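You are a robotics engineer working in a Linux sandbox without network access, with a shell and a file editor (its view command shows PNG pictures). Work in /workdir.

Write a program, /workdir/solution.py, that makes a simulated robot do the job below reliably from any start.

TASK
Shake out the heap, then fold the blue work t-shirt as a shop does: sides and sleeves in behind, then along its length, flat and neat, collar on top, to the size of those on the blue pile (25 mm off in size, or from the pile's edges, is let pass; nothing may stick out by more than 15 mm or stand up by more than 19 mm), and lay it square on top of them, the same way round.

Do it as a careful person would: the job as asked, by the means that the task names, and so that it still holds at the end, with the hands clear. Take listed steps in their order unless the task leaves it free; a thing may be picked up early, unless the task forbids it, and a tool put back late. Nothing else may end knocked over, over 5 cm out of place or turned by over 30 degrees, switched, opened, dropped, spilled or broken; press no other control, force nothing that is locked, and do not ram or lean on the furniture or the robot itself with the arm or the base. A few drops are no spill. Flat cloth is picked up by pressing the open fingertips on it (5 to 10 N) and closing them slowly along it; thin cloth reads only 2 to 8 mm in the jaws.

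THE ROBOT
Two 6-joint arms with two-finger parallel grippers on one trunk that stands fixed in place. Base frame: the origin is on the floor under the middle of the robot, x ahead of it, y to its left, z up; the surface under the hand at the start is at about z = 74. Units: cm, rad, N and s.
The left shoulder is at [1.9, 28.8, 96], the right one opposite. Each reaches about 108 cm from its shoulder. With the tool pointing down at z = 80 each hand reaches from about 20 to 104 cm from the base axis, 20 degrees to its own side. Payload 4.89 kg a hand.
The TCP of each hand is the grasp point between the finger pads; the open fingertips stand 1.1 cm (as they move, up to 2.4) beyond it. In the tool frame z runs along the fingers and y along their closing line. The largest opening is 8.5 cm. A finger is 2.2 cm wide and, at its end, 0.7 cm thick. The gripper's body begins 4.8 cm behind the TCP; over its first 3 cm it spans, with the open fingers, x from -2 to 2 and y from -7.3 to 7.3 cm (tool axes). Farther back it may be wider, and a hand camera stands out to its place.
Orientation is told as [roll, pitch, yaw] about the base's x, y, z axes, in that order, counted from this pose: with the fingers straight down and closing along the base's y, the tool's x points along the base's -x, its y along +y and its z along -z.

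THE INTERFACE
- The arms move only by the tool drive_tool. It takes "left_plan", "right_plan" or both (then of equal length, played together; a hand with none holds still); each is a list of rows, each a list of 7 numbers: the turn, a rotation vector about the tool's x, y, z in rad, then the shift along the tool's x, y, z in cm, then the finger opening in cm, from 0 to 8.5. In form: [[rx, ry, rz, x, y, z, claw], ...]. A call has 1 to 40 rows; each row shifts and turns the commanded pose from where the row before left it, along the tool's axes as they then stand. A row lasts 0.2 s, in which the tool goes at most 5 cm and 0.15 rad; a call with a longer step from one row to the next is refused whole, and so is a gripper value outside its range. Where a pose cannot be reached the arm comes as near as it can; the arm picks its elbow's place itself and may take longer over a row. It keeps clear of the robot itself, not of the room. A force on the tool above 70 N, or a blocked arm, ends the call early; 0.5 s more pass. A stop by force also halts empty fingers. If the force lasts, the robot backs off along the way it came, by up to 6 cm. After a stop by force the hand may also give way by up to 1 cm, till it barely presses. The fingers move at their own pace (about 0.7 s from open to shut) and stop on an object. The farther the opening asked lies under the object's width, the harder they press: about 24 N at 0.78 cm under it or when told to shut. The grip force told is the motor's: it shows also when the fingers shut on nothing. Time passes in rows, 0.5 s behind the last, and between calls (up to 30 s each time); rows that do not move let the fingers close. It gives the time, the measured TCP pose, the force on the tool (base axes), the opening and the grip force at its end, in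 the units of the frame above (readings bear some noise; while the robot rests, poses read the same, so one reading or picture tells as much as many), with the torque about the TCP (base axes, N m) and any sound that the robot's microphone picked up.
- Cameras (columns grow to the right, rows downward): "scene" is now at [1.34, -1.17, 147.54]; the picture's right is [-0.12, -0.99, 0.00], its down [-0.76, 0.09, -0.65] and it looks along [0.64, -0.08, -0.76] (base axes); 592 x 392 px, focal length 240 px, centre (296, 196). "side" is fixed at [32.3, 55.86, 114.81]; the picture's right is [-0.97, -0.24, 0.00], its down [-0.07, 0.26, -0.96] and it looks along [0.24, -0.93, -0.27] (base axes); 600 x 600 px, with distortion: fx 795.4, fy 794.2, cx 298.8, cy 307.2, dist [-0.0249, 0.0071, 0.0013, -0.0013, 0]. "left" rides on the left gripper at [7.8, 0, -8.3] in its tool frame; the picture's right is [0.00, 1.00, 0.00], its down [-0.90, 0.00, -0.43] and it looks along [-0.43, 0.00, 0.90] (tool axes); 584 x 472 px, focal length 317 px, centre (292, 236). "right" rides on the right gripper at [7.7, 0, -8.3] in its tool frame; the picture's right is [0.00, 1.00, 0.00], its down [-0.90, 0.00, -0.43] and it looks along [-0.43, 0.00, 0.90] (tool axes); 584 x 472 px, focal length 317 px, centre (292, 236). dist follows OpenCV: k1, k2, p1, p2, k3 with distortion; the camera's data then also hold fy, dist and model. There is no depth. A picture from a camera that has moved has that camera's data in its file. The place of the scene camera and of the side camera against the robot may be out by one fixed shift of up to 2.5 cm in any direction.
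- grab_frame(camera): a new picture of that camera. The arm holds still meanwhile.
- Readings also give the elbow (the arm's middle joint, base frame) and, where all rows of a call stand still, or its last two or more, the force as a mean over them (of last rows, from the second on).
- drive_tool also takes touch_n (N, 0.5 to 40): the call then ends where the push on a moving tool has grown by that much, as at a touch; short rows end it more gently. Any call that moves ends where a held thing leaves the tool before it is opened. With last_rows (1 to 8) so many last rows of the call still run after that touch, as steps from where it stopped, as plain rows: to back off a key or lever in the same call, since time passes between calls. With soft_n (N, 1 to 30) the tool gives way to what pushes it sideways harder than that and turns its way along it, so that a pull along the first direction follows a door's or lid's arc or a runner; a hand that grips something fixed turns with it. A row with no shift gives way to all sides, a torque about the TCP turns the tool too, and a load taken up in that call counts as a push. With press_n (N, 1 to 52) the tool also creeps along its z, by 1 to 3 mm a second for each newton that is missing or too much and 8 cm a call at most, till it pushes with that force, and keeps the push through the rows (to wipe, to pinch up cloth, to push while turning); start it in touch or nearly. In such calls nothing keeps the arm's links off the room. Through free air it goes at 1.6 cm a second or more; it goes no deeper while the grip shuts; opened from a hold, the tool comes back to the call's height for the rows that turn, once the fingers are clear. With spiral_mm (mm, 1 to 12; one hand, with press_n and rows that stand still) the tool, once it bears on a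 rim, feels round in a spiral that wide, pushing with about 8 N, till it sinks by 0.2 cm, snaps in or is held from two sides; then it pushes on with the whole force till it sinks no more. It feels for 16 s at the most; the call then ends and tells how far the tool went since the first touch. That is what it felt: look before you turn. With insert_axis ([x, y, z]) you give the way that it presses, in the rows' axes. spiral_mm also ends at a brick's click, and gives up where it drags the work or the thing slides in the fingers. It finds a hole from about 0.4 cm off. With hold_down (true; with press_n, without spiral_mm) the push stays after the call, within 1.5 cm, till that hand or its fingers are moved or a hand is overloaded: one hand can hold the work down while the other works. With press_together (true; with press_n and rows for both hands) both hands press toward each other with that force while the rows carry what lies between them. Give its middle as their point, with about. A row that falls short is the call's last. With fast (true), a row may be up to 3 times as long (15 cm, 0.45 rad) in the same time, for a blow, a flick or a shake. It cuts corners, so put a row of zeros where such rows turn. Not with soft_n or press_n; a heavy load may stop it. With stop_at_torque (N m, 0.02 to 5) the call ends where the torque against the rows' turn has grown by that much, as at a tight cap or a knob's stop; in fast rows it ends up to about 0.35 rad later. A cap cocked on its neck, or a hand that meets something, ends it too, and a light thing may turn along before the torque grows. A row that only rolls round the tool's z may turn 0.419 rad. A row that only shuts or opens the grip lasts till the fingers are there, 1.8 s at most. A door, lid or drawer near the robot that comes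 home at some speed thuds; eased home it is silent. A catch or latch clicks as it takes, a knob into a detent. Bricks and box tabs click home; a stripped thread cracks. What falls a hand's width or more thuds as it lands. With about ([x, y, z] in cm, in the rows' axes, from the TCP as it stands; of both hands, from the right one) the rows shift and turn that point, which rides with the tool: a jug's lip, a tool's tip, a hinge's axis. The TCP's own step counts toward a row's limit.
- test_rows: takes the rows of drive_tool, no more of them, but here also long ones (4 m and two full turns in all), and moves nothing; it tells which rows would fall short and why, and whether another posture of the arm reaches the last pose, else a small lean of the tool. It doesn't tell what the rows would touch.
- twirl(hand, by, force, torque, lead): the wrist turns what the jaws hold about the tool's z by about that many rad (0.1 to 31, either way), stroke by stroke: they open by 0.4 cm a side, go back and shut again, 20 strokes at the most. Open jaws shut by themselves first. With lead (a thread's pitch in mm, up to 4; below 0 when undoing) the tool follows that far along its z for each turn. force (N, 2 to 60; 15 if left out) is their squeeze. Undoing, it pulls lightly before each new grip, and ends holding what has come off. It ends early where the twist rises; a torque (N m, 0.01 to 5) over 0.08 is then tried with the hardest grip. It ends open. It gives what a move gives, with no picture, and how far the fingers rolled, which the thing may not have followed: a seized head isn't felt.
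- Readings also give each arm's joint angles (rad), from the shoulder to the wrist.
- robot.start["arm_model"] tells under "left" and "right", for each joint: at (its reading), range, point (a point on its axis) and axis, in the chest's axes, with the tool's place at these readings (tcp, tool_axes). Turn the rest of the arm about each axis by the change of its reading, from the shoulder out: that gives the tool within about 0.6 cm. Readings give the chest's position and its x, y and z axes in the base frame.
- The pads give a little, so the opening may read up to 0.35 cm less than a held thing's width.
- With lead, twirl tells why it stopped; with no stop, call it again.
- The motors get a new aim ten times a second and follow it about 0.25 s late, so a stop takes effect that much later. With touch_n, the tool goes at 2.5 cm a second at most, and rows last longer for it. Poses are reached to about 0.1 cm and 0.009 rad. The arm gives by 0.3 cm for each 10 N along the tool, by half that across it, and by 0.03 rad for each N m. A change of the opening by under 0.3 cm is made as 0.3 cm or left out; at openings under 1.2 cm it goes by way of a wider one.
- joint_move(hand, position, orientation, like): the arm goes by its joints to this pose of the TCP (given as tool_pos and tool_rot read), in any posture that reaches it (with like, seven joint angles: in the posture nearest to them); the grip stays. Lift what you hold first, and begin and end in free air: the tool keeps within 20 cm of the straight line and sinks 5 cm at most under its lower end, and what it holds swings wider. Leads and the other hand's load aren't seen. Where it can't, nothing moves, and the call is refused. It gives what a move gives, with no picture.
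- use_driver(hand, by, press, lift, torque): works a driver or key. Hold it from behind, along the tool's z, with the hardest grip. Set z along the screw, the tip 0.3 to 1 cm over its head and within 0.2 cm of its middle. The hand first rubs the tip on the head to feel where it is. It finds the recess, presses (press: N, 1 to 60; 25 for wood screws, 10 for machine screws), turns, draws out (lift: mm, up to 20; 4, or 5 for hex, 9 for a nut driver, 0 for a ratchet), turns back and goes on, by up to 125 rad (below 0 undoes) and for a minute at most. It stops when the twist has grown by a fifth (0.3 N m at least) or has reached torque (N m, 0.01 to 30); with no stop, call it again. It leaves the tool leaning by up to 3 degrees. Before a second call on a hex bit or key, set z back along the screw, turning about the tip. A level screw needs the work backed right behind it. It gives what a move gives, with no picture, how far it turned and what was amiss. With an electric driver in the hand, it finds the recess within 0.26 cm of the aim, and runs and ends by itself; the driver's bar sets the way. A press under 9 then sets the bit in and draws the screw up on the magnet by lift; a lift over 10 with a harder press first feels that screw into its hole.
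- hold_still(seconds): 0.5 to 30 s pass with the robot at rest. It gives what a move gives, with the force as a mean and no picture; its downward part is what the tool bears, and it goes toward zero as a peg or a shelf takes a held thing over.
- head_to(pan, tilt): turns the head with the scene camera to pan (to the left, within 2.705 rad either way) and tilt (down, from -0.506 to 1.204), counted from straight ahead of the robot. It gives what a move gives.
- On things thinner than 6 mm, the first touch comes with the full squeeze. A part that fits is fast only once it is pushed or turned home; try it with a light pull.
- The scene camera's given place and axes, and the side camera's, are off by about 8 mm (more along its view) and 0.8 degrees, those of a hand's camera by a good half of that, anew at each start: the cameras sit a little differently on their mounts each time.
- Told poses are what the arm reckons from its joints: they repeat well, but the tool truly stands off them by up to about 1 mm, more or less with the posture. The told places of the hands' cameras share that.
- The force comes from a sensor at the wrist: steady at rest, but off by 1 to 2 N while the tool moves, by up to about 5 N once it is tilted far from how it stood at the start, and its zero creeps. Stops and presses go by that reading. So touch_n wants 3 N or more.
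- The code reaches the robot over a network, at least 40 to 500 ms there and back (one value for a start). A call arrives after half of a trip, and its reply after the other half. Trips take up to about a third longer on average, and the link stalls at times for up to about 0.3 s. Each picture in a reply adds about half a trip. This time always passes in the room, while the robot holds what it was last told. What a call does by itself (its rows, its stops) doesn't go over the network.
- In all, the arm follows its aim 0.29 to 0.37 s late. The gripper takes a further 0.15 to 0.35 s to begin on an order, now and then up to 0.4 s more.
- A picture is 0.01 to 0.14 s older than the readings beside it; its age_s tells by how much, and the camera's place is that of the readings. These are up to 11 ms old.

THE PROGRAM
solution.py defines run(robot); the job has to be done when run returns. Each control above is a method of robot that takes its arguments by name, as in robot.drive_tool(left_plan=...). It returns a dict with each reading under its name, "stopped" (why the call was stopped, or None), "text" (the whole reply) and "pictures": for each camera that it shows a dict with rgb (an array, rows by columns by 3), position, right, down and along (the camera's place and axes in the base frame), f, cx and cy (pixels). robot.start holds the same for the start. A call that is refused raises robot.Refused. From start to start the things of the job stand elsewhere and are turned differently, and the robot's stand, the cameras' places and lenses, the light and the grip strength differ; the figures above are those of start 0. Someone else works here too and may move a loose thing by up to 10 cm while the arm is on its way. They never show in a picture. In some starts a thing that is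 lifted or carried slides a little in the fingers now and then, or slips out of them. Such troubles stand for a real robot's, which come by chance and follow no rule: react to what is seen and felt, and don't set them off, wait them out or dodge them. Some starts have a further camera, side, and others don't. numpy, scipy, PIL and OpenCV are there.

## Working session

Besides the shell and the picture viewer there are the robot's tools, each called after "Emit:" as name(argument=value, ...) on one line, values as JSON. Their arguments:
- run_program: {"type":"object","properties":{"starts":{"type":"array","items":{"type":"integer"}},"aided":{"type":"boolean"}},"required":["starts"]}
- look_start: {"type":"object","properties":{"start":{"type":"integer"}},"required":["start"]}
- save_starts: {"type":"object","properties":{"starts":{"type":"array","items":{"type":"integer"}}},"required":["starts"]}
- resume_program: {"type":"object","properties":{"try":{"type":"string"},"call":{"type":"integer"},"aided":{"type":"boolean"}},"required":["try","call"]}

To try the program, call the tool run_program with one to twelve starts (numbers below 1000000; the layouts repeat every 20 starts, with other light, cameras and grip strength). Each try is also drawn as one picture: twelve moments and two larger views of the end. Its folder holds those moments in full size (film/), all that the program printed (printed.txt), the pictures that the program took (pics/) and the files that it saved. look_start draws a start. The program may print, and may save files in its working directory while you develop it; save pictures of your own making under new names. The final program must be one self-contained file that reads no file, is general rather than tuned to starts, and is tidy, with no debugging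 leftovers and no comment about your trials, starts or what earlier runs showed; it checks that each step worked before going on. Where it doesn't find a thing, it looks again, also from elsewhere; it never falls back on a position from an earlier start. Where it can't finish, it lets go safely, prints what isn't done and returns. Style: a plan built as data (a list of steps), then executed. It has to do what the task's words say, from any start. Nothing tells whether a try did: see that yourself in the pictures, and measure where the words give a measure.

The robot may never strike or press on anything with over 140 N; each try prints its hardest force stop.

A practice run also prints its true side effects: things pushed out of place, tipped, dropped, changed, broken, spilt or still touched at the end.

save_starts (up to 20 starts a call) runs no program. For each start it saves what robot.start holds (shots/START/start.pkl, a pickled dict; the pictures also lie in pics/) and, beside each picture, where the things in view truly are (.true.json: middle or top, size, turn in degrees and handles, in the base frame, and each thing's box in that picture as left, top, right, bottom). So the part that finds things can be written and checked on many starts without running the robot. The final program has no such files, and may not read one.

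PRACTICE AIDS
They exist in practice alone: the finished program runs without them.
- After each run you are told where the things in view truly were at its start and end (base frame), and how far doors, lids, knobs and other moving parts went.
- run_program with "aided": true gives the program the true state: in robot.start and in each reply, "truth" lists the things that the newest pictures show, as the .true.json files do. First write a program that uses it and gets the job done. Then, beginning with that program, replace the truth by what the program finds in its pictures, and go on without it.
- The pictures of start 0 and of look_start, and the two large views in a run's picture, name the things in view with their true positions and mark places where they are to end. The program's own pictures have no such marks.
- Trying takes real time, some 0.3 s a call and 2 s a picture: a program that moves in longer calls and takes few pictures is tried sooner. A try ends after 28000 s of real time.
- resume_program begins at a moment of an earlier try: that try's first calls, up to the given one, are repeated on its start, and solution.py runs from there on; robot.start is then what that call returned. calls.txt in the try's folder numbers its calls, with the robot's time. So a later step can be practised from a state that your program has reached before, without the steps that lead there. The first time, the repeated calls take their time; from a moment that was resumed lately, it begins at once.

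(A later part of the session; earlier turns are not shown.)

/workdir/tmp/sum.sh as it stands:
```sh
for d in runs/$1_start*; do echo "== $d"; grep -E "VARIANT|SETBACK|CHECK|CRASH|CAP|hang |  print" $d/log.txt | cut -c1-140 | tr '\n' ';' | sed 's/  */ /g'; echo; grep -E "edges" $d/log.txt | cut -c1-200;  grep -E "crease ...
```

```bash
cd /workdir; sed -n 330,650p src/c_job.py
```

```text
def take_first_tip(job):
    """Pinches the shirt at a tip, another one after each setback, or off the pile. Returns which hand has it."""
    try:
        _, cloth = survey(job)
    except Setback:
        expect(job.on_pile, 'the shirt is not to be seen')
        pinch(job.arms, {'left': (job.pile.at(job.pile.length - 5), 0)}, job.pile.middle, z=job.pile_z + 0.7, opening=5)
        return 'left'
    anchor = GRID[cloth].mean(0) + 25 * heading(2.4 * job.setbacks) * (job.setbacks > 0)
    hand = 'left' if farthest_tip(job, cloth, anchor)[1] > 10 else 'right'
    if hand == 'right':
        job.arms.move([dict(left=parked('left'))])
    pinch_tip(job, hand, cloth, anchor)
    return hand


def shake_out(job):
    """Goes from tip to lowest tip, hand to hand, till two far corners are held; then spreads the shirt."""
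    arms, hand = job.arms, take_first_tip(job)
    for turn in range(4):
        trail(arms, hand)
        job.on_pile = False
        thin, anchor = arms.width(hand) < ONE_CORNER, arms.place(hand)[:2]
        _, cloth = shirt_in(job, [arms.picture('scene')])
        hand = OTHER[hand]
        pinch_tip(job, hand, cloth & (SIDE[hand] * (GRID[..., 1] - anchor[1]) > 17), anchor)
        if turn > 0 and thin:
            break
    hang(job)
    spread(job)


def take_hem(job):
    """Takes up the likeliest pair of corners; if that is not the hem, spreading from it lays the hem bare."""
    for tries_left in (3, 2, 1, 0):
        job.just_held = np.array(list(job.corners.values()))
        pinch_pair(job.arms, job.corners, GRID[job.cloth].mean(0))
        hang(job)
        if job.by_hem or not tries_left:
            return
        spread(job)
        corners_lie_open(job)


def turn_round(job):
    """If the front faces the robot, lays the hem down pointing away from it and changes hands."""
    arms, span = job.arms, job.arms.span()
    if not job.print_seen:
        return
    put_down(job, [arms.abreast((53, -22), 145, span - 2, 0.7, step=9), arms.abreast((55, -25), 113, span, 0.9, step=8),
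                   arms.abreast((61, -17), 92, span, 1.3, 1.0, step=7), arms.abreast((64, 0), 77.6, span, np.pi / 2, 0, step=6)])
    _, cloth = survey(job)
    corners = {h: bite_at(cloth, held + [0, 3] + 3 * unit(held - job.just_held.mean(0)))
               for h, held in zip(HANDS, job.just_held[::-1])}
    pinch_pair(arms, corners, GRID[cloth].mean(0))
    hang(job)


def lay_face_down(job):
    """Lays the shirt out beside the pile, collar near."""
    beside = GRID[job.pile.covers(GRID) & (np.abs(GRID[..., 0] - BENCH_X[0] - 18) < 8)][:, 1].min(initial=32) - 36
    lane = Frame(np.array([BENCH_X[0] + 66.5, -4.0]), np.arctan2(-4 - beside, 47))
    put_down(job, drag_on(job.arms, lane, job.arms.span(), short=15, high=8))
    job.shirt = lane


def fold_side(job, side):
    """Turns one side over the back, taut between a hand at the sleeve and a hand at the hem."""
    arms, shirt, cloth = job.arms, job.shirt, job.cloth
    far, near = HANDS[::side]
    outward = side * shirt.axes[1]
    along = {near: 3 + max(range(12, 20), key=lambda place: edge(shirt, cloth, place, side)),
             far: far_end(shirt, cloth, side * 20) - 1.8}
    bite = {h: edge(shirt, cloth, along[h], side) - 1.5 for h in HANDS}
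    hinge = {near: job.pile.width / 2 + TUNE['first'][0], far: job.pile.width / 2 + TUNE['first'][1]}

    def take(hand):
        pinch(arms, {hand: (shirt.at(along[hand], side * bite[hand]), shirt.angle)}, shirt.middle, opening=3.5)

    def over(hand, turn):
        end_height, lean, taut = (3.0, 0.8, -0.5) if hand == near else (1.8, 0, 0.5)
        radius = bite[hand] - hinge[hand]
        point = shirt.at(along[hand] + taut * np.sin(turn), side * (hinge[hand] + radius * np.cos(turn)))
        return tips_at(point, BENCH_Z + 0.8 * radius * np.sin(turn) + end_height * turn / np.pi, outward * lean)

    arms.move([{h: parked(h) for h in HANDS}])
    align_scene_camera(job)
    take(near)
    arms.move([{near: tips_at(shirt.at(along[near], side * 23), BENCH_Z + max(bite[near] - 23, 4), outward * 0.8)},
               {far: to([*shirt.at(along[far] - 22, side * 34), BENCH_Z + 22], shirt.angle)}])
    take(far)
    arms.move([{'step': 5, **{h: over(h, turn) for h in HANDS}} for turn in np.linspace(1.0, np.pi, 6)])
    expect(all(arms.holds(h) for h in HANDS), 'the side has slipped from a hand')
    roll_in(job, side, (near, far))
    arms.move([{near: to(claw=2.2), far: to(claw=3.5)},
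               {near: to(by=[*(-3 * outward), 2.5]), far: to(by=[*(-2 * outward), 0.4]), 'rows': 2}, each(by=[0, 0, 9]),
               *arms.withdrawn()])


def fold_length(job):
    """Lifts the shirt by its shoulders, which draws it nearer, and lays the chest over the hem."""
    arms, shirt = job.arms, job.shirt
    scoop(arms, shirt, {h: (5.6, SIDE[h] * (edge(shirt, job.cloth, 6.6, SIDE[h]) - 2.9)) for h in HANDS}, opening=4)
    arms.half_turn = {h: 0.0 for h in HANDS}
    span, end = size(arms.tip('left') - arms.tip('right')) + 2.4, 2 * job.pile.length - TUNE['short']
    path = [  # along, height, half turns of the wrists, inward lean, cm a row
        (4.6, 4, 0.95, 0.6, 6), (-7.4, 10, 0.8, 0.7, 6), (-5.4, 12, 0.45, 0.7, 6), (2.6, 9, 0.15, 0.7, 6),
        (15.6, 7, 0.05, 0.7, 6), (end - 20, 7, 0, 0.7, 6),
        (end - 8, 11, 0, 0.7, 10), (end - 2.5, 6.8, 0, 0.7, 10), (end, 2.6, 0, 0.6, 3)]
    arms.move([arms.abreast(shirt.at(along), BENCH_Z + FINGERTIP + height, span, shirt.angle, turns * np.pi, inward, step=step)
               for along, height, turns, inward, step in path], ease=3)
    expect(all(arms.holds(h) for h in HANDS), 'a shoulder has slipped from the hand')
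    arms.move(slip_out({h: SIDE[h] * 4.5 * shirt.axes[1] for h in HANDS}, 2.6) + arms.withdrawn())


def lay_on_pile(job):
    """Takes all layers at the side next to the pile and draws the shirt up on to it, lying flat."""
    look_at_pile(job)
    arms, shirt, pile = job.arms, job.shirt, job.pile
    # The hands go a little past the pile's place, since the cloth lags behind them.
    goal = Frame(pile.at((pile.length - shirt.length) / 2 + TUNE['dx'], TUNE['dy']), nearest_angle(pile.angle, shirt.angle) - TUNE['turn'])
    along = max(2 * shirt.length - SHIRT_LENGTH, 4.3) + 6.2         # well over the hem, which lies beneath
    side = edge(shirt, job.cloth, along, -1)
    lane = next((lane for lane in np.arange(4 - side, 0) if size(goal.at(shirt.length - 2, lane) - arm_base('right')) < 106.3), 0.0)
    held = {'left': (along, 2.9 - side), 'right': (far_end(shirt, job.cloth, lane) - 1.7, lane)}
    arms.move([dict(left=parked('left'))])
    pinch(arms, {'right': (shirt.at(*held['right']), nearest_angle(shirt.angle + np.pi / 2, -np.pi / 2))}, shirt.middle,
          z=BENCH_Z + 0.7, opening=5, force=8, least=TWO_LAYERS)
    scoop(arms, shirt, {'left': (along, 3.7 - side)}, opening=5, least=ALL_LAYERS)
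    yaws, leans = {h: arms.state(h)[3] for h in HANDS}, {'left': np.zeros(2), 'right': np.array([0, -0.7])}

    def way(part, short, height, step):
        frame = Frame(shirt.origin + part * (goal.at(0, short) - shirt.origin), shirt.angle + part * (goal.angle - shirt.angle))
        return {'step': step, **{h: tips_at(frame.at(*held[h]), job.pile_z + height, leans[h] @ frame.axes * min(part / 0.3, 1),
                                            yaw=yaws[h] + frame.angle - shirt.angle) for h in HANDS}}

    path = [  # part of the way to a place beside the goal, how far beside, height over the pile, cm a row
        (0.06, 16, 0.2, 2), (0.3, 16, 9, 4), (1, 16, 9, 4), (1, 7, 6.75, 4), (1, 0.6, 4.5, 2), (1, 0, 2.6, 1)]
    job.on_pile = True
    arms.move([way(*stage) for stage in path], ease=3)
    expect(all(arms.holds(h) for h in HANDS), 'the shirt has slipped from a hand')
    arms.move(slip_out({'left': -2.5 * pile.axes[1], 'right': 2 * pile.axes[0]}, 3.5) + [dict(right=to([45, 0, 110], 0))])


def clear(job, hands):
    """Opens the hands where they are and parks them."""
    arms = job.arms
    arms.move([each(hands, claw=4.5), {h: to(by=[0, 0, 10 * (arms.place(h)[2] < 100)]) for h in hands}])
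    arms.move(arms.withdrawn(hands))


def set_down(job, hands):
    """Lays what the hands hold in the middle of the bench."""
    half = min(job.arms.span() / 2, 20) * (len(hands) - 1)
    job.arms.move([{h: to([x, SIDE[h] * half - 12, z], 0) for h in hands} for x, z in ((50, 115), (48, 145), (56, 115), (74, 82))])


def let_go(job):
    """Sets down whatever is carried, and takes the hands clear."""
    arms = job.arms
    holding = [h for h in HANDS if arms.holds(h)]
    if any(arms.place(h)[2] > BENCH_Z + 20 or arms.place(h)[0] < BENCH_X[0] + 3 for h in holding):
        if len(holding) == 1:
            succeeds(clear, job, [OTHER[holding[0]]])
        hanging = len(holding) == 2 and arms.place('left')[2] > HANG_Z - 20
        if not (hanging and succeeds(spread, job)):
            succeeds(set_down, job, holding)
    succeeds(clear, job, HANDS)


# ---------------------------------------------------------------- the checks

def pile_is_measured(job):
    pictures = over_pile(job)
    job.pile = see_pile(job, pictures)
    expect(job.pile, 'the pile is not where it was seen')
    job.pile_print = print_on_pile(job, pictures, job.pile_z)


def corners_lie_open(job):
    """Chooses the corners to take up next."""
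    view, cloth = survey(job)
    for score, ends in corner_pairs(view, cloth, job.just_held):
        bites = np.array([bite_at(cloth, end) for end in ends])
        job.corners = max((dict(zip(HANDS, order)) for order in (bites, bites[::-1])), key=room_for)
        if score > 0.6 and room_for(job.corners) > 0 and can_pinch(job, bites).all():
            return
    raise Setback('no pair of corners lies open')


def hangs_by_hem(job):
    expect(job.by_hem and all(job.arms.holds(h) for h in HANDS), 'the shirt does not hang open from its hem')


def back_faces_robot(job):
    hangs_by_hem(job)
    expect(not job.print_seen, 'the front still faces the robot')


def lies_face_down(job):
    view, cloth = survey(job)
    lane = Frame(job.shirt.origin, job.shirt.angle)
    neck, misfit = fit_neck(cloth, Frame(lane.at(lane.local(GRID[cloth])[:, 0].min()), lane.angle), 18, turn=1)
    end = far_end(lane, cloth, 0, 6) - 6
    hem = lane.at(end, (edge(lane, cloth, end, 1) - edge(lane, cloth, end, -1)) / 2)
    job.shirt = Frame(neck.origin, angle_of(hem - neck.origin), size(hem - neck.origin) + 6)
    sides = [edge(job.shirt, cloth, along, side) for along in range(34, 60, 4) for side in (1, -1)]
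    sleeves = [max(edge(job.shirt, cloth, along, side) for along in range(12, 20)) for side in (1, -1)]
    expect(misfit < 0.9 and job.shirt.length > 65 and np.ptp(sides) < 2.5 and min(sides) > 21.5, 'the shirt does not lie flat')
    expect(min(sleeves) > 26.3, 'a sleeve does not lie out')
    expect(area(~blue(view) & ndimage.binary_erosion(cloth, iterations=8)) < 8, 'the shirt lies face up')


def one_side_is_in(job):
    _, cloth = survey(job, BENCH_Z + 0.7)
    fold = np.array([edge(job.shirt, cloth, along, 1) for along in range(8, 60, 2)])
    expect(np.abs(fold - job.pile.width / 2).max() < 2.3, 'the side has not folded in evenly')
    expect(min(edge(job.shirt, cloth, along, -1) for along in range(14, 60, 2)) > 21, 'the other side no longer lies flat')


def lies_as_strip(job):
    _, cloth = survey(job, BENCH_Z + 0.7)
    strip, misfit = collar_frame(cloth, nearest_angle(job.shirt.angle, 0, np.pi))
    expect(misfit < 1.0 and strip.length > 64 and abs(strip.width - job.pile.width) < 2.5, 'the sides have not folded in evenly')
    job.shirt = strip


def lies_folded(job):
    view, cloth = survey(job, BENCH_Z + 1.5)
    folded, misfit = collar_frame(cloth, nearest_angle(job.shirt.angle, np.pi, np.pi))
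    expect(misfit < 1.0 and print_spot(view, ndimage.binary_erosion(cloth, iterations=8)) is not None,
           'collar and print do not lie on top')
    job.shirt, job.on_pile = folded, False
    excess = np.array([folded.length - job.pile.length, folded.width - job.pile.width]) - LOFT
    expect(np.abs(excess).max() < 2.3, 'the folded shirt is not the size of the pile')


def lies_on_pile(job):
    pictures, z = over_pile(job), job.pile_z + 2.5
    view, valid = plan_view(pictures, z)
    found = [mask for mask in patches(blue(view) & valid & NEAR_BENCH) if (mask & job.pile.covers(GRID, -8)).any()]
    expect(found and job.pile.covers(GRID[found[0]], 2.8).all(), 'the shirt juts out from the pile')
    expect(size(print_on_pile(job, pictures, z) - job.pile_print) < 2.5, "the shirt's print does not lie over the pile's")


# ---------------------------------------------------------------- the plan

@dataclass
class Step:
    name: str
    do: Callable
    check: Callable
    back_to: str                                # where to go on if what the step starts from is lost


PLAN = [
    Step('find the pile', find_pile, pile_is_measured, 'find the pile'),
    Step('shake out the heap', shake_out, corners_lie_open, 'shake out the heap'),
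    Step('take up the hem', take_hem, hangs_by_hem, 'shake out the heap'),
    Step('turn the back to the robot', turn_round, back_faces_robot, 'take up the hem'),
    Step('lay the shirt face down', lay_face_down, lies_face_down, 'take up the hem'),
    Step('fold in one side and sleeve', partial(fold_side, side=1), one_side_is_in, 'shake out the heap'),
    Step('fold in the other side and sleeve', partial(fold_side, side=-1), lies_as_strip, 'shake out the heap'),
    Step('fold along the length', fold_length, lies_folded, 'shake out the heap'),
    Step('lay the shirt on the pile', lay_on_pile, lies_on_pile, 'shake out the heap'),
]
NAMES = [step.name for step in PLAN]
MOST_SETBACKS, MOST_SECONDS = 12, 1000


def succeeds(action, job, *arguments):
    try:
        action(job, *arguments)
    except (Setback, job.arms.robot.Refused):
        return False
    return True


def step_to_resume(job, index, failures):
    """Where to go on after a setback: at the same step if what it starts from is still there, or else at an
    earlier one; the farther back, the more often the step has failed."""
    back = [NAMES.index(step.back_to) for step in PLAN]
    if index > 0:
        succeeds(look_at_pile, job)
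    for _ in range(failures - 1):
        index = back[index]
    while back[index] != index and not succeeds(PLAN[index - 1].check, job):
        index = back[index]
    return index


def run(robot):
    job, index, failed = Job(Arms(robot)), 0, []
    while index < len(PLAN):
        step = PLAN[index]
        try:
            step.do(job)
            step.check(job)
            index += 1
        except (Setback, robot.Refused) as reason:
            print(f'Could not {step.name}: {reason}')
            let_go(job)
            job.setbacks += 1
            if job.setbacks > MOST_SETBACKS or job.arms.reading['t'] > MOST_SECONDS:
                print('Not done:', '; '.join(NAMES[index:]))
                return
            failed.append(index)
            index = step_to_resume(job, index, failed.count(index))
            if PLAN[index].back_to == NAMES[index]:
                failed.clear()
    succeeds(clear, job, HANDS)
    print('The shirt lies folded on the pile.')
```

```bash
cd /workdir; cat src/b_see.py; cat src/hooks.py
```

```text
# ---------------------------------------------------------------- seeing

PIXELS = 4.0                                    # of the plan view, per cm
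CORNER = np.array([16.0, -64.0])                # base x, y of the plan view's first pixel
GRID = CORNER + np.stack(np.indices((392, 568)), -1) / PIXELS
NEAR_BENCH = (GRID > [BENCH_X[0] - 4, BENCH_Y[0] - 1]).all(-1) & (GRID < [BENCH_X[1] + 1, BENCH_Y[1]]).all(-1)
RIB_PITCH = 1.24
SHIRT_LENGTH = 68.0
NECKLINE = np.array([(2.4, 0), (2.0, 4.0), (0.2, 7.9), (1.8, 9.7), (6.8, 21.0)])    # along, across


def project(picture, points):
    """The columns and rows at which a picture shows points in space."""
    rays = points - picture['position']
    scale = picture['f'] / np.maximum(rays @ picture['along'], 1e-3)
    return np.array([picture['cx'] + scale * (rays @ picture['right']), picture['cy'] + scale * (rays @ picture['down'])])


def resample(pictures, points):
    """What the pictures show at a grid of points in space, blended, and where any of them shows it."""
    total, weights = np.zeros(points.shape), np.zeros(points.shape[:2])
    for picture in pictures:
        u, v = project(picture, points)
        rgb = np.ascontiguousarray(picture['rgb'])
        margin = np.min([u, rgb.shape[1] - 1 - u, v, picture.get('last_row', rgb.shape[0] - 1) - v], 0)
        weight = np.clip(margin / 25, 0, 1) ** 2
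        total += weight[..., None] * cv2.remap(rgb, u.astype('f'), v.astype('f'), cv2.INTER_LINEAR)
        weights += weight
    return (total / np.maximum(weights, 1e-9)[..., None]).astype('f'), weights > 0


def plan_view(pictures, z, every=1):
    grid = GRID[::every, ::every]
    return resample(pictures, np.dstack([grid, np.full(grid.shape[:2], z)]))


def blueness(colours):
    return (colours[..., 2] - colours[..., 0]) / (colours[..., 2] + colours[..., 0] + 12)


def balanced(picture):
    """The picture with its colour cast taken out, so that the bench is grey."""
    view, valid = plan_view([picture], BENCH_Z, every=4)
    colours = view[valid & NEAR_BENCH[::4, ::4] & (np.abs(blueness(view) + 0.05) < 0.17)]
    if len(colours) < 50:
        return dict(picture)
    grey = np.median(colours[colours[:, 1] > 0.85 * np.percentile(colours[:, 1], 90)], 0)
    return {**picture, 'rgb': (picture['rgb'] * grey[1] / grey).astype('f')}


def remounted(picture, error):
    """The picture with its camera shifted and turned along its own right, down and along axes."""
    axes = np.array([picture['right'], picture['down'], picture['along']]).T
    right, down, along = (axes @ Rotation.from_rotvec(error[3:6]).as_matrix()).T
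    return {**picture, 'position': picture['position'] + axes @ error[:3], 'right': right, 'down': down, 'along': along}


def camera_aim(camera_point, tilt, yaw=0.0):
    """The aim that puts a hand's camera at a point, looking down and by tilt ahead."""
    lean = heading(yaw) * (tilt - 0.444)
    return to(np.asarray(camera_point) - tool_axes(yaw, lean) @ [7.8, 0, -8.3], yaw, lean, 8.5)


def hand_picture(arms, hand):
    """A hand camera's picture, marked to be used only above the fingertips."""
    picture = remounted(arms.picture(hand), arms.mount_error[hand])
    picture['last_row'] = picture['cy'] + 0.12 * picture['f']
    return picture


def look_down(arms, over, tilts=(0.19, 0.72)):
    """Pictures from the left hand's camera, high over a point, with the right hand out of the way."""
    pictures = []
    for tilt in tilts:
        arms.move([dict(left=camera_aim([*over, 126], tilt), right=parked('right'))])
        pictures.append(hand_picture(arms, 'left'))
    return pictures


def blue(view):
    view = cv2.GaussianBlur(view, (0, 0), 0.8)
    return (blueness(view) > 0.19) & (view[..., 1] < 150)


def patches(mask):
    """A mask's separate patches with their holes filled, the largest first."""
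    labels, count = ndimage.label(ndimage.binary_opening(mask, iterations=2))
    areas = np.bincount(labels.ravel(), minlength=count + 1)[1:]
    return [ndimage.binary_fill_holes(labels == 1 + k) for k in np.argsort(-areas)[:4] if areas[k] > 40 * PIXELS ** 2]


def depth_in(mask):
    """How many pixels inside a mask's outline each pixel lies; below 0 outside."""
    return ndimage.distance_transform_edt(mask) - ndimage.distance_transform_edt(~mask)


def area(mask):
    return mask.sum() / PIXELS ** 2


def polygon(mask, tolerance):
    """The corners of a mask's outline, counter-clockwise."""
    contours, _ = cv2.findContours(mask.astype('u1'), cv2.RETR_EXTERNAL, cv2.CHAIN_APPROX_NONE)
    corners = CORNER + cv2.approxPolyDP(max(contours, key=len), tolerance * PIXELS, True)[:, 0, ::-1] / PIXELS
    return corners if cv2.contourArea(corners.astype('f'), True) > 0 else corners[::-1]


def box_round(mask, angle=0.0, trim=0.6):
    """The snuggest rectangle round a mask, but for stray bits, lying roughly along angle."""
    points, boxes = GRID[mask][::3], []
    for turn in angle + np.radians(np.arange(-40, 40, 0.5)):
        box = Frame(np.zeros(2), turn)
        low, high = np.percentile(box.local(points), [trim, 100 - trim], axis=0)
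        length, width = (high - low) / (1 - trim / 50)
        boxes.append(Frame(box.at(*(low + high) / 2 - [length / 2, 0]), turn, length, width))
    return min(boxes, key=lambda box: box.length * box.width)


def fit_neck(mask, guess, half_width, turn):
    """Fits the line of collar and shoulders to a mask's outline. Returns its frame and mean misfit."""
    across = np.arange(-half_width, half_width + 0.1, 0.5)
    line = np.c_[np.interp(np.abs(across), NECKLINE[:, 1], NECKLINE[:, 0]), across]
    inside = depth_in(mask) / PIXELS

    def frame(shift):
        return Frame(guess.at(*shift[:2]), guess.angle + turn * shift[2])

    def misfit(shift):
        neck = frame(shift)
        return ndimage.map_coordinates(inside, ((neck.origin + line @ neck.axes - CORNER) * PIXELS).T, order=1)

    fits = [optimize.least_squares(misfit, [0, shift, 0], loss='soft_l1', f_scale=0.4, diff_step=1e-3, max_nfev=25)
            for shift in (-6, -3, 0.1, 3, 6)]
    best = min(fits, key=lambda fit: fit.cost)
    return frame(best.x), np.abs(best.fun).mean()


def collar_frame(mask, angle):
    """The frame of a shirt whose sides are folded in, from the collar along roughly angle; the collar's misfit."""
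    box = box_round(mask, angle)
    neck, misfit = fit_neck(mask, Frame(box.at(-2), box.angle), box.width / 2 - 2, turn=0)
    start = box.local(neck.origin)[0]
    return Frame(box.at(start), box.angle, box.length - start, box.width), misfit


def print_spot(view, mask):
    """The middle of the orange print within a mask, if it shows there."""
    orange = np.clip(cv2.GaussianBlur(view[..., 0] - view[..., 1], (0, 0), 1) - 5, 0, None) * mask
    return (GRID * orange[..., None]).sum((0, 1)) / orange.sum() if area(orange > 0) > 5 else None


def rib_directions(view, mask):
    """The knit's ribs run from collar to hem. Gives their direction, doubled, as a complex number up to 1."""
    def smooth(image, cm):
        return cv2.GaussianBlur(image.astype('f'), (0, 0), cm * PIXELS)

    inner = ndimage.binary_erosion(mask & blue(view), iterations=2)
    grey = np.log(view.sum(2) + 30)
    grey = np.clip(grey - smooth(grey * inner, 0.6) / (smooth(inner, 0.6) + 1e-3), -0.03, 0.03) * inner
    places, total, weights = np.stack(np.indices(mask.shape), -1) / PIXELS, 0, 1e-30
    for angle in np.radians(np.arange(0, 180, 10)):
        phase = (places @ left_of(heading(angle))).astype('f') * (2 * np.pi / RIB_PITCH)
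        weight = (smooth(grey * np.cos(phase), 1.5) ** 2 + smooth(grey * np.sin(phase), 1.5) ** 2).astype(float) ** 2
        total, weights = total + weight * np.exp(2j * angle), weights + weight
    return total / weights * inner


def bite_at(mask, corner, depth=1.4):
    """Where to pinch a corner of the cloth."""
    cloth = GRID[mask]
    near = cloth[size(cloth - corner) < size(cloth - corner).min() + 6]
    close = near[size(near - corner) < size(near - corner).min() + 2.5]
    tip = close[np.argmax(close @ (corner - near.mean(0)))]
    return tip + depth * unit(near[size(near - tip) < 4].mean(0) - tip)


def corner_pairs(view, mask, just_held):
    """Pairs of outline corners, best first, by how likely they are the hem's ends or the two sleeves:
    sharp corners on a line across the ribs, best of all with a straight edge of the hem's length between."""
    cloth, ribs = GRID[mask], rib_directions(view, mask)[mask]
    corners = polygon(mask, 1.3)
    sharpness = [1 - (size(cloth - corner) < 6).sum() / (np.pi * (6 * PIXELS) ** 2 / 2) for corner in corners]
    pairs = []
    for i, j in combinations([k for k, sharp in enumerate(sharpness) if sharp > 0.22], 2):
        ends = corners[[i, j]]
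        length = size(ends[1] - ends[0])
        chord = Frame(ends[0], angle_of(ends[1] - ends[0]), length, 12)
        band = chord.covers(cloth)
        if length < 30 or band.sum() < 3 * length * PIXELS ** 2:
            continue
        crossing = -(ribs[band] * np.exp(-2j * chord.angle)).real.sum() / max(np.count_nonzero(ribs[band]), 1)
        bulge = min(np.abs(chord.local(part)[:, 1]).max() for part in (corners[i:j + 1], np.r_[corners[j:], corners[:i + 1]]))
        hem = (crossing > 0.35) * np.clip(2 - bulge / 3, 0, 1) * np.clip(1.3 - abs(length - 47) / 12, 0, 1)
        again = just_held is not None and size(ends[:, None] - just_held[None]).min(1).max() < 12
        pairs.append((crossing + hem + min(sharpness[i], 0.5) + min(sharpness[j], 0.5) + length / 200 - 2 * again, ends))
    return sorted(pairs, key=lambda pair: -pair[0])


def edge(frame, mask, along, side):
    """How far out from the middle line the cloth reaches, on one side."""
    local = frame.local(GRID[mask])
    across = np.sort(side * local[np.abs(local[:, 0] - along) < 1, 1])
    return across[-4] if len(across) > 8 else 0.0


def far_end(frame, mask, across, half_width=1.5):
    """How far along the cloth reaches, in one lane."""
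    local = frame.local(GRID[mask])
    along = np.sort(local[np.abs(local[:, 1] - across) < half_width, 0])
    return along[-int(4 * half_width)] if len(along) > 8 * half_width else 0.0


def crease(frame, mask, side):
    """How far out a side's crease lies at the chest and toward the hem; not a number where it does not show."""
    parts = [np.array([edge(frame, mask, along, side) for along in range(*part, 2)]) for part in ((13, 34), (45, 58))]
    return np.array([np.median(out[out > 9]) if np.count_nonzero(out > 9) > 2 else np.nan for out in parts])




# ---- practice-only logging
import time as _time, pickle as _pickle, traceback as _tb
_LOG=open('log.txt','w'); _TXT=open('texts.txt','w'); np.set_printoptions(legacy='1.25')
def _f(x):
    if isinstance(x,Frame): return f'F({x.origin[0]:.1f},{x.origin[1]:.1f},{np.degrees(x.angle):.1f}deg,{x.length:.1f}x{x.width:.1f})'
    if isinstance(x,np.ndarray): return str(np.round(x,1).tolist()).replace(' ','')
    if isinstance(x,(tuple,list)): return '('+','.join(map(_f,x))+')'
    if isinstance(x,dict): return _f(list(x.values()))
    return str(round(x,2)) if isinstance(x,float) else str(x)
def log(*a): print(*map(_f,a),file=_LOG,flush=True)
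class _Stop(BaseException): pass
_S=dict(n=0,truth='',t0=None,cap=1e9,last=None,step='',stop_at=())
_call=Arms.call
def _piles(o):
    x=str([(t['centre'],t['yaw']) for t in (o.get('truth') or []) if t.get('name','').startswith('folded')]).replace(' ','')
    if x!='[]' and x not in _S.setdefault('piles',set()): log('  true pile',x); _S['piles'].add(x)
def _logged(s,name,**k):
    t=_time.time(); t0=s.reading['t']
    if _S['t0'] is None: _S['t0']=t0
    o=_call(s,name,**k); _S['n']+=1; L=s.reading; n=_S['n']
    tr=[x for x in (o.get('truth') or []) if x.get('name','').startswith('blue')]
    if name=='grab_frame':
        _pickle.dump({'pic':o['pictures'][k['camera']],'truth':o.get('truth'),'mount':s.mount_error.get(k['camera'])},open(f'p{n:03d}.pkl','wb'))
        _piles(o)
        if tr:
            x=str([tr[0][a] for a in ('top_z','own_corners','neck','lies_open')]).replace(' ',''); _S['last']=tr[0]
            if x!=_S['truth']: log(f'#{n} pic',k['camera'],x)
            _S['truth']=x
        return o
    extra=[l[:150] for l in o.get('text','').split('\n') if 'reach' in l or 'short' in l or 'sound' in l]
    log(f"#{n} t={L['t']} dt={L['t']-t0:.1f} n={max([len(v) for a,v in k.items() if a.endswith('plan')]+[0])} r={_time.time()-t:.0f}", *[f"|{np.round(L[h+'_tool_pos'],1).tolist()} w={L[h+'_grip_width']} F={np.round(L[h+'_wrist_force']).astype(int).tolist()}".replace(', ',',') for h in HANDS],(o.get('stopped') or '')[:90],*extra)
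    _TXT.write(f'#{n} {name} '+o.get('text','')+'\n'); _TXT.flush()
    if _S['step'] in _S.get('film',()) and name=='drive_tool' and (min(L[h+'_tool_pos'][2] for h in HANDS)<100 or any(s.holds(h) for h in HANDS)):
        for c in dict.fromkeys(_S['cams']+['scene']*(_S['step']=='lay_on_pile')+list(HANDS)*('press_n' in k and _S.get('close',0))): 
            g=s.robot.grab_frame(camera=c); cv2.imwrite(f's{n:03d}_{c}.jpg',g['pictures'][c]['rgb'][:,:,::-1]); _piles(g)
    return o
Arms.call=_logged
def keep(name,view,mask=None,marks=()):
    _pickle.dump({'view':np.ascontiguousarray(np.clip(view[:,:,::-1],0,255).astype('u1')),'mask':mask,'marks':marks,'truth':_S['last']},open(f"v{_S['n']:03d}_{name}.pkl",'wb'))
def _wrap(name,after):
    f=globals()[name]
    def g(*a,**k):
        r=f(*a,**k); after(r,*a,**k); return r
    globals()[name]=g
_wrap('survey',lambda r,job,*a,**k:keep(_S['step'],*r))
_wrap('print_on_pile',lambda r,*a:log('  print',r))
_wrap('see_pile',lambda r,job,p:log('  pile',r,job.pile_z))
_wrap('calibrate',lambda r,job:log('  mount',job.arms.mount_error['left']*[10,10,10,1000,1000,1000]))
def _hung(r,job):
    log('  hang',job.depth,job.by_hem,job.arms.span(),'print',job.print_seen)
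    if not job.by_hem and job.arms.reading['t']-_S['t0']>_S['cap']: log('CAP'); raise _Stop()
_wrap('hang',_hung)
_wrap('hanging_view',lambda r,arms,top:(log('  hangs',float(np.nanmax(r[2][r[1]]))),cv2.imwrite(f"h{_S['n']:03d}.jpg",r[0][:,::-1,::-1].astype('u1'))))
_wrap('fit_neck',lambda r,*a,**k:log('  neck',r))
_wrap('collar_frame',lambda r,m,a:log('  collar',r,[(round(edge(r[0],m,v,1),1),round(edge(r[0],m,v,-1),1)) for v in range(6,int(r[0].length),6)]))
_wrap('crease',lambda r,f,m,s:log('  crease',s,r,[round(edge(f,m,v,s),1) for v in range(9,66,4)],'other',[round(edge(f,m,v,-s),1) for v in range(42,62,4)]))
_wrap('align_scene_camera',lambda r,job:log('  scene mount',job.arms.mount_error['scene']*[10,10,10,1000,1000,1000]))
_wrap('corner_pairs',lambda r,*a:log('  pairs',r[:3]))
_press=press_and_close
def press_and_close(arms,grips,*a):
    log('  pinch',list(grips),grips); _press(arms,grips,*a)
def _step(step,tag):
    do,check=step.do,step.check; step.tag=tag
    def g(job):
        t=job.arms.reading['t']-(_S['t0'] or 0)
        if t>_S['cap'] and tag in ('shake_out','take_hem'): log('CAP'); raise _Stop()
        _S['step']=tag; log('STEP',tag,job.shirt)
        try: do(job)
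        except (Setback,job.arms.robot.Refused) as e:
            log('SETBACK',tag,e)
            if tag in _S['stop_at']: raise _Stop()
            raise
        _S['fresh']=tag
    def c(job):
        fresh=_S.pop('fresh',None)==tag
        try: _S['ok']=0; check(job); _S['ok']=1
        except Setback as e:
            log('CHECK FAILED' if fresh else 'recheck failed',tag,e)
            if fresh and any(w in str(e) for w in _S.get('go_on',())) and (tag=='fold_left' or 23<job.shirt.width<36 and (job.shirt.length>64 if tag=='fold_right' else 30<job.shirt.length<42)): return
            if tag in _S['stop_at']: raise _Stop()
            raise
        finally:
            if tag in ('lay_face_down','fold_left'): log('  edges',job.shirt,[(round(edge(job.shirt,job.cloth,v,1),1),round(edge(job.shirt,job.cloth,v,-1),1)) for v in (7,11,18,26,34,42,50,58,64)])
            if fresh and tag=='lay_on_pile' and _S.get('profile'): _final(job)
    step.do,step.check=g,c
def _stereo(job):
    for d in (-8,0,8): job.arms.move([dict(left=camera_aim([job.pile.middle[0],job.pile.middle[1]+d,job.pile_z+43],np.arctan(d/40)-.26,-1.57))]); job.arms.picture('left')
    log('STEREO',_S['n'])
def _final(job):
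    P=job.pile; A=job.arms; _pickle.dump((P.origin,P.angle,P.length,P.width,job.pile_z,_S['n']),open('final.pkl','wb')); log('FINAL',P)
    _stereo(job)
    if 'pat' in TUNE and _S.get('ok'):
        for al,ac in ((11,-10),(32.5,-9)):
            o=TUNE['pat']; yaw=nearest_angle(P.angle+np.pi/2,-1.57,np.pi)
            A.move([dict(left=tips_at(P.at(al,ac),job.pile_z+10,yaw=yaw,claw=o)),dict(left=tips_at(P.at(al,ac),job.pile_z+2,yaw=yaw,claw=o),step=3)])
            A.move([dict(left=to(claw=c)) for c in ((o,o,o,o) if o else (0,0,2,4,6,6))],press_n=4); A.move([dict(left=to(by=[0,0,10]))])
        _stereo(job)


for _s,_t in zip(PLAN,'find_pile shake_out take_hem turn_round lay_face_down fold_left fold_right fold_length lay_on_pile'.split()): _step(_s,_t)
_run=run
def run(robot):
    _S['cams']=['side' if 'side' in robot.start.get('pictures',()) else 'scene']
    if _S.get('by_start'): v=_S['by_start'][int(robot.start['left_tool_pos'][0]*100)%len(_S['by_start'])]; TUNE.update(v); log('VARIANT',str(v))
    if _S.get('variants'):
        k=int(np.argmin([size(np.array(p)-robot.start['left_tool_pos']) for p,_ in _S['variants']])); TUNE.update(_S['variants'][k][1]); log('VARIANT',str(_S['variants'][k][1]))
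    if _S.get('resume'):
        name,pile,z,mount,angle=_S['resume']; k=[s.tag for s in PLAN].index(name); first=PLAN[k-1].check
        def setup(job):
            job.pile,job.pile_z=Frame(np.array(pile[:2]),np.radians(pile[2]),*pile[3:]),z; job.arms.mount_error['left']=np.array(mount)/[10,10,10,1000,1000,1000]
            _S['step']='setup'; job.shirt=Frame(np.array([34.,-9]),angle); first(job)
        PLAN[:k]=[Step(n,lambda job:0,lambda job:0,n) for n in NAMES[:k]]; PLAN[0].do=setup
    try: _run(robot)
    except _Stop: pass
    except Exception: log('CRASH',_tb.format_exc()); raise
```

```bash
cd /workdir; bash tmp/sum.sh 023; python tmp/top.py 023_start55 023_start59 023_start43 023_start63 023_start79
```

```text
== runs/023_start42
VARIANT {'pat': 6}; print [16.6,-0.3]; hang 39.75 False 67.81 print False;SETBACK take_hem stopped in row 11 (left hand): the held thing left the tool; the commanded pose is now the measured one; hang 51.25 False 35.66 print False;SETBACK take_hem no pair of corners lies open; hang 43.25 False 72.39 print False; hang 66.75 False 48.49 print False;CAP;

  pile F(77.4,40.0,178.5deg,35.8x27.6) 77.81
== runs/023_start43
VARIANT {'pat': 6}; print [16.5,-0.3]; hang 35.5 False 69.76 print False; hang 68.75 True 45.04 print False;CHECK FAILED lay_face_down a sleeve does not lie out;recheck failed turn_round the shirt does not hang open from its hem; hang 52.25 False 66.41 print False; hang 66.0 True 45.73 print False; print [16.7,0.3];
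  edges F(34.8,-8.0,1.9deg,67.9x0.0) ((22.0,20.3),(25.1,25.7),(30.7,24.1),(28.7,22.6),(23.4,22.7),(23.1,22.9),(23.3,22.9),(23.1,23.2),(22.4,22.9))
  edges F(35.1,-6.2,2.7deg,66.8x0.0) ((21.9,22.4),(27.7,29.1),(29.2,28.4),(25.5,25.5),(23.9,23.9),(24.0,23.8),(24.1,23.7),(23.5,23.5),(22.5,22.8))
  edges F(35.1,-6.2,2.7deg,66.8x0.0) ((13.4,22.2),(13.5,28.9),(13.6,28.2),(13.8,25.5),(14.1,23.7),(14.5,23.5),(14.6,23.0),(14.0,22.8),(12.7,22.1))
  crease 1 [13.4,14.1] (13;  crease 1 [13.8,14.6] (13;  crease -1 [13.6,13.0] (1;
  collar (F(35.6,-6.7,3.2deg,68.0x27.7),0.22) ((13.1,13.5),(13.5,13.8),(13.6,13.8),(13.6,13.7),(13.8,13.8),(14.0,13.6),(14.1,13.7),(14.0,13.8),(13.7,13.6),(12.9,13.5),(11.5,13.4))
  collar (F(101.5,-3.2,181.7deg,37.0x28.7),0.27) ((13.6,13.3),(14.0,13.8),(14.3,14.0),(14.1,14.6),(14.2,14.3),(14.0,14.5))
#143 pic left [78.5, #158 pic left [82.5, #174 pic left [82.1,   pile F(76.7,36.8,162.0deg,35.8x27.5) 77.82
== runs/023_start46
VARIANT {'pat': 0}; print [16.5,-0.3]; hang 46.5 False 76.68 print True; hang 51.5 False 71.19 print False; hang 67.5 True 45.39 print True; hang 67.5 True 44.43 print False; print [15.3,-0.2];
  edges F(33.9,-7.5,1.9deg,68.8x0.0) ((22.2,22.5),(28.9,28.7),(29.4,27.4),(26.6,25.4),(23.9,23.9),(23.8,24.0),(23.8,23.9),(23.8,23.5),(23.3,23.7))
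  edges F(33.9,-7.5,1.9deg,68.8x0.0) ((14.0,21.8),(14.1,27.9),(14.1,27.2),(13.9,25.1),(14.1,23.2),(13.8,23.0),(13.8,22.7),(13.5,22.2),(13.3,21.9))
  crease 1 [13.6,13.5] (13;  crease 1 [14.1,13.7] (14;  crease -1 [14.1,13.8] (1;  crease -1 [13.7,13.6] (1;
  collar (F(34.4,-7.1,1.4deg,68.7x27.6),0.26) ((13.0,14.0),(13.6,14.2),(13.7,13.8),(13.5,13.7),(13.6,13.6),(13.7,13.8),(13.6,13.9),(13.4,14.1),(13.5,14.0),(13.4,13.9),(13.0,13.5))
  collar (F(100.6,-6.6,179.9deg,37.8x28.6),0.35) ((12.9,13.6),(13.9,14.4),(14.1,14.1),(14.1,14.1),(13.9,14.6),(13.9,14.4))
#136 pic left [78.2, #151 pic left [82.6, #167 pic left [82.1,   pile F(76.5,41.1,175.0deg,35.9x27.6) 77.85
== runs/023_start49
VARIANT {'pat': 6}; print [16.6,-0.4]; hang 43.75 False 78.61 print True; hang 53.75 False 68.84 print False; hang 66.75 True 47.11 print True; hang 68.25 True 47.27 print False; print [15.2,0.2];
  edges F(35.2,-13.8,7.8deg,68.7x0.0) ((22.2,22.0),(29.4,27.8),(29.4,27.1),(25.8,24.2),(24.2,23.4),(24.3,23.7),(24.3,23.8),(24.1,23.8),(24.0,23.9))
  edges F(35.2,-13.8,7.8deg,68.7x0.0) ((13.4,21.5),(13.3,27.1),(13.6,27.1),(13.6,24.0),(13.8,22.8),(14.0,22.8),(13.9,22.7),(13.6,22.5),(13.4,22.4))
  crease 1 [13.6,13.7] (13;  crease 1 [13.5,13.9] (13;  crease -1 [12.2,12.5] (1;
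  collar (F(35.5,-12.7,6.3deg,68.8x25.9),0.16) ((12.6,12.3),(12.6,12.4),(12.8,12.7),(12.9,13.0),(13.0,13.0),(13.2,13.1),(13.1,13.1),(13.0,13.1),(12.6,12.8),(12.4,12.4),(11.7,12.4))
  collar (F(100.5,-4.8,185.3deg,36.5x26.7),0.31) ((12.9,12.2),(12.9,13.2),(13.0,13.5),(13.2,13.4),(13.4,13.4))
#133 pic left [78.8, #148 pic left [82.5,   pile F(77.2,45.5,191.5deg,35.9x27.6) 77.75
== runs/023_start50
VARIANT {'pat': 6}; print [16.5,-0.4]; hang 42.0 False 74.8 print False; hang 51.5 False 67.69 print False; hang 65.25 True 47.75 print True; hang 67.25 True 50.81 print False; print [15.1,1.4];
  edges F(36.1,-15.9,12.5deg,67.7x0.0) ((20.7,23.3),(26.5,28.5),(31.6,27.0),(26.5,25.0),(23.0,23.7),(22.9,23.9),(23.2,23.9),(23.3,23.6),(23.5,23.0))
  edges F(36.1,-15.9,12.5deg,67.7x0.0) ((13.1,22.8),(13.1,28.2),(13.2,26.8),(13.2,24.7),(13.4,23.6),(13.5,23.6),(13.1,23.6),(12.6,23.3),(12.7,22.7))
  crease 1 [13.1,11.8] (13;  crease 1 [13.2,13.0] (13;  crease -1 [11.3,12.6] (1;
  collar (F(36.2,-14.3,10.5deg,68.1x25.6),0.14) ((11.2,12.6),(11.5,12.5),(11.9,12.6),(12.2,12.5),(12.6,12.6),(12.9,12.8),(13.1,12.9),(12.9,13.0),(12.7,12.8),(12.2,12.7),(12.1,12.2))
  collar (F(101.5,-3.3,190.5deg,37.3x26.1),0.41) ((10.7,12.4),(12.5,12.8),(12.9,13.0),(13.0,13.0),(13.1,13.1),(13.3,12.8))
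#136 pic left [79.0, #151 pic left [82.5, #167 pic left [82.1,   pile F(77.4,45.8,193.5deg,35.8x27.5) 77.8
== runs/023_start51
VARIANT {'pat': 6}; print [16.6,-0.4]; hang 36.75 False 67.72 print False; hang 69.0 False 46.32 print False; hang 69.0 True 44.63 print False; print [16.8,-0.8];
  edges F(33.5,-6.1,1.8deg,68.9x0.0) ((22.6,21.5),(25.7,27.6),(31.3,28.8),(29.5,26.0),(24.0,23.3),(23.9,23.6),(23.7,23.8),(23.7,23.9),(23.0,23.5))
  edges F(33.5,-6.1,1.8deg,68.9x0.0) ((14.1,21.0),(14.0,27.3),(14.0,28.5),(14.0,25.8),(14.0,23.1),(14.0,23.1),(14.2,23.3),(13.9,23.1),(13.8,22.7))
  crease 1 [14.1,13.5] (14;  crease 1 [14.0,14.0] (14;  crease -1 [13.6,13.7] (1;
  collar (F(33.5,-5.7,0.8deg,69.3x28.0),0.49) ((13.8,14.4),(13.7,14.3),(13.9,14.1),(13.8,14.0),(14.0,13.8),(14.1,13.9),(14.0,14.0),(13.9,13.8),(14.1,13.6),(13.8,13.0),(13.4,12.6))
  collar (F(99.4,-4.9,179.3deg,37.9x28.9),0.29) ((13.4,14.3),(14.3,15.0),(14.3,14.7),(14.4,14.4),(14.0,14.3),(14.3,14.2))
#121 pic left [78.4, #136 pic left [81.9,   pile F(76.3,40.7,174.5deg,36.0x27.7) 77.85
== runs/023_start52
VARIANT {'pat': 0}; print [16.5,-0.3]; hang 44.5 False 80.01 print False; hang 52.25 False 74.81 print False; hang 66.0 True 47.95 print False; print [15.9,-0.4];
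  edges F(34.7,-6.5,4.6deg,68.0x0.0) ((21.0,23.7),(26.4,29.0),(28.5,27.7),(27.1,25.7),(23.1,23.8),(23.0,23.8),(23.1,23.5),(23.0,22.9),(22.3,21.9))
  edges F(34.7,-6.5,4.6deg,68.0x0.0) ((13.0,23.2),(13.1,28.8),(13.2,27.5),(13.3,25.6),(13.6,23.6),(13.7,23.4),(14.3,23.1),(14.4,22.7),(13.9,21.9))
  crease 1 [12.8,13.8] (12;  crease 1 [13.3,14.3] (13;  crease -1 [13.9,13.8] (1;  crease -1 [14.0,13.3] (1;
  collar (F(35.3,-8.1,7.1deg,68.0x27.6),0.41) ((13.9,13.4),(13.9,13.6),(13.9,13.7),(13.7,13.9),(13.7,13.9),(13.6,13.9),(13.5,13.8),(13.7,13.6),(13.6,13.1),(13.3,12.0),(12.5,10.8))
  collar (F(99.6,0.8,188.6deg,34.7x28.6),0.59) ((13.7,13.2),(14.0,13.7),(14.1,14.4),(14.3,14.3),(14.5,14.3))
#124 pic left [78.2, #139 pic left [82.1, #155 pic left [81.7,   pile F(76.4,42.3,178.0deg,35.9x27.5) 77.69
== runs/023_start55
VARIANT {'pat': 0}; print [16.5,-0.4]; hang 46.75 False 77.9 print False; hang 51.25 False 72.22 print False; hang 66.25 True 46.1 print False;CHECK FAILED lay_on_pile the shirt juts out from the pile;
  edges F(33.9,-9.1,3.5deg,69.1x0.0) ((21.9,22.5),(28.1,29.0),(29.3,28.6),(26.0,26.0),(23.8,23.5),(23.6,23.5),(23.6,23.5),(23.3,23.7),(23.0,23.3))
  edges F(33.9,-9.1,3.5deg,69.1x0.0) ((13.4,21.9),(13.6,28.7),(13.7,28.5),(13.8,26.0),(14.0,23.3),(14.1,23.5),(14.3,23.5),(14.3,23.5),(13.7,23.1))
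  crease 1 [13.4,14.1] (13;  crease 1 [13.4,13.9] (13;  crease 1 [13.7,14.4] (13;  crease -1 [13.4,13.5] (1;  crease -1 [13.4,13.4] (1;
  collar (F(34.4,-9.7,4.5deg,68.4x27.4),0.25) ((13.1,12.8),(13.4,13.0),(13.4,13.5),(13.4,13.7),(13.4,13.9),(13.7,13.9),(13.7,13.9),(13.8,13.8),(13.9,13.5),(13.8,12.7),(12.9,12.7))
  collar (F(100.7,-4.7,185.0deg,37.0x28.3),0.39) ((12.4,13.3),(14.1,13.7),(14.1,13.8),(14.1,14.1),(14.1,14.3),(13.8,14.3))
#126 pic left [78.2, #141 pic left [82.2,   pile F(76.1,43.9,186.0deg,35.9x27.6) 77.79
== runs/023_start57
VARIANT {'pat': 6}; print [16.6,-0.3]; hang 38.5 False 70.71 print False; hang 67.25 True 44.29 print False;CHECK FAILED lay_face_down the shirt does not lie flat;recheck failed turn_round the shirt does not hang open from its hem; hang 53.75 False 66.85 print False; hang 66.0 True 46.27 print False; print [15.5,-1.2];
  edges F(34.0,-7.0,1.7deg,67.3x0.0) ((22.2,21.0),(29.4,25.6),(28.7,23.8),(26.5,21.6),(23.0,21.3),(23.0,21.8),(23.5,22.8),(23.5,23.5),(23.6,23.5))
  edges F(33.8,-7.9,5.2deg,67.2x0.0) ((21.0,23.2),(26.7,28.5),(29.1,27.1),(25.2,25.3),(23.1,23.9),(22.9,24.0),(23.0,24.0),(23.4,23.8),(23.3,23.2))
  edges F(33.8,-7.9,5.2deg,67.2x0.0) ((13.3,21.7),(13.4,27.8),(13.5,26.8),(13.6,24.8),(13.6,23.0),(13.7,23.0),(13.8,22.6),(13.5,22.2),(12.7,21.5))
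  crease 1 [13.1,12.8] (13;  crease 1 [13.5,13.8] (13;  crease -1 [13.6,13.2] (1;
  collar (F(34.4,-8.1,5.2deg,68.3x27.8),0.28) ((13.4,13.7),(13.7,13.8),(13.7,13.8),(13.8,13.8),(13.8,14.1),(13.9,14.1),(13.9,14.0),(13.9,13.8),(13.6,13.3),(13.1,13.1),(12.5,12.6))
  collar (F(100.1,-1.7,185.2deg,36.1x27.7),0.43) ((13.2,12.9),(13.5,13.4),(13.9,13.4),(14.0,13.7),(14.1,14.0))
#143 pic left [78.3, #158 pic left [82.1, #174 pic left [82.1,   pile F(75.5,43.5,183.0deg,35.9x27.5) 77.8
== runs/023_start59
VARIANT {'pat': 6}; print [16.6,-0.4]; hang 47.75 False 73.89 print False; hang 71.75 False 43.25 print False; hang 73.25 True 47.65 print False;CHECK FAILED lay_on_pile the shirt juts out from the pile;
  edges F(33.0,-3.9,0.4deg,68.9x0.0) ((22.6,21.1),(28.1,28.7),(31.6,28.4),(26.3,26.3),(23.7,24.1),(23.6,24.1),(23.8,23.9),(24.0,23.7),(23.5,23.5))
  edges F(33.0,-3.9,0.4deg,68.9x0.0) ((13.6,20.6),(13.8,28.4),(13.8,28.2),(13.7,26.0),(13.7,23.8),(13.6,23.9),(13.8,23.7),(13.8,23.2),(13.5,23.0))
  crease 1 [13.3,13.4] (13;  crease 1 [13.8,13.8] (13;  crease -1 [13.7,13.4] (1;
  collar (F(33.3,-3.9,-0.1deg,69.4x27.6),0.31) ((13.6,14.6),(13.6,14.1),(13.9,14.1),(13.7,13.8),(13.7,13.8),(13.7,13.6),(13.7,13.6),(13.7,13.6),(13.7,13.3),(13.5,13.3),(13.2,13.3))
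  collar (F(99.1,-4.5,176.4deg,37.8x29.2),0.24) ((14.4,13.9),(14.8,14.8),(14.6,14.9),(14.5,14.6),(14.1,14.4),(13.5,14.6))
#121 pic left [78.5, #136 pic left [82.2,   pile F(77.9,39.1,161.5deg,36.3x27.6) 77.84
== runs/023_start63
VARIANT {'pat': 0}; print [16.4,-0.3]; hang 37.0 False 70.74 print False; hang 58.5 False 54.68 print False; hang 66.0 True 44.95 print False;CHECK FAILED lay_face_down a sleeve does not lie out;recheck failed turn_round the shirt does not hang open from its hem; hang 69.25 False 37.97 print False; hang 68.0 True 48.83 print False; print [16.4,0.3];
  edges F(33.7,-9.2,5.6deg,68.7x0.0) ((20.8,20.6),(27.0,24.0),(26.4,24.9),(23.9,25.4),(22.6,23.7),(22.5,23.8),(22.2,23.5),(22.4,23.1),(23.0,22.6))
  edges F(33.7,-7.5,4.2deg,68.0x0.0) ((21.3,22.6),(28.0,28.4),(28.3,28.8),(25.5,26.0),(22.6,23.8),(22.5,23.8),(22.2,23.5),(22.4,23.1),(23.0,22.7))
  edges F(33.7,-7.5,4.2deg,68.0x0.0) ((14.3,22.1),(14.3,27.9),(14.2,28.6),(14.1,25.9),(14.3,23.4),(14.4,23.2),(14.1,23.0),(13.8,22.7),(13.3,22.2))
  crease 1 [13.7,13.3] (13;  crease 1 [14.2,14.1] (14;  crease -1 [14.3,13.5] (1;  crease -1 [13.5,13.3] (1;
  collar (F(33.6,-7.2,3.7deg,69.0x28.1),0.63) ((14.1,13.8),(14.1,14.4),(14.1,14.2),(13.9,14.1),(14.0,13.7),(14.2,13.6),(14.3,13.8),(14.1,13.9),(13.7,13.8),(13.4,13.3),(13.0,12.7))
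  collar (F(99.2,-2.5,184.7deg,37.2x29.7),0.35) ((14.1,14.5),(14.8,14.8),(15.0,14.8),(14.8,14.8),(14.9,15.0),(14.9,14.7))
#157 pic left [78.9, #172 pic left [81.9, #188 pic left [81.9,   pile F(76.9,36.9,162.0deg,35.8x27.4) 77.9
== runs/023_start79
VARIANT {'pat': 6}; print [16.4,-0.3]; hang 46.75 False 73.71 print False; hang 51.5 False 70.67 print False; hang 67.5 True 47.63 print False; print [17.3,-0.2];
  edges F(34.5,-2.7,-1.9deg,68.9x0.0) ((21.5,22.5),(28.7,28.6),(28.4,28.2),(25.4,25.7),(23.9,23.6),(23.9,23.9),(23.9,23.8),(23.7,23.8),(23.7,23.9))
  edges F(34.5,-2.7,-1.9deg,68.9x0.0) ((13.2,21.8),(13.1,27.9),(13.1,27.9),(12.9,25.2),(13.2,22.9),(13.2,22.6),(13.2,22.3),(13.2,22.1),(12.9,21.9))
  crease 1 [12.5,12.7] (12;  crease 1 [13.1,13.2] (13;  crease -1 [13.5,13.0] (1;
  collar (F(35.2,-3.3,-2.4deg,68.7x26.9),0.21) ((13.3,13.7),(13.5,13.7),(13.5,13.5),(13.5,13.2),(13.6,13.4),(13.5,13.5),(13.3,13.2),(13.3,13.0),(13.1,12.7),(12.8,12.4),(12.6,12.2))
  collar (F(99.9,-6.4,175.1deg,34.4x27.6),0.5) ((13.4,13.9),(13.6,13.9),(13.7,13.7),(13.7,13.8),(13.7,13.8))
#121 pic left [78.5, #136 pic left [81.9,   pile F(77.8,38.9,161.5deg,35.8x27.5) 77.86
023_start55 [37.  28.3] ends [36.6 37.2 36.7]
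023_start59 [37.8 29.2] ends [38.  37.6 36.2]
023_start43 [37.  28.6] ends [37.2 37.  36.2]
023_start63 [37.2 29.7] ends [36.8 37.4 36.6]
023_start79 [34.4 27.6] ends [34.4 34.5 33.8]
```

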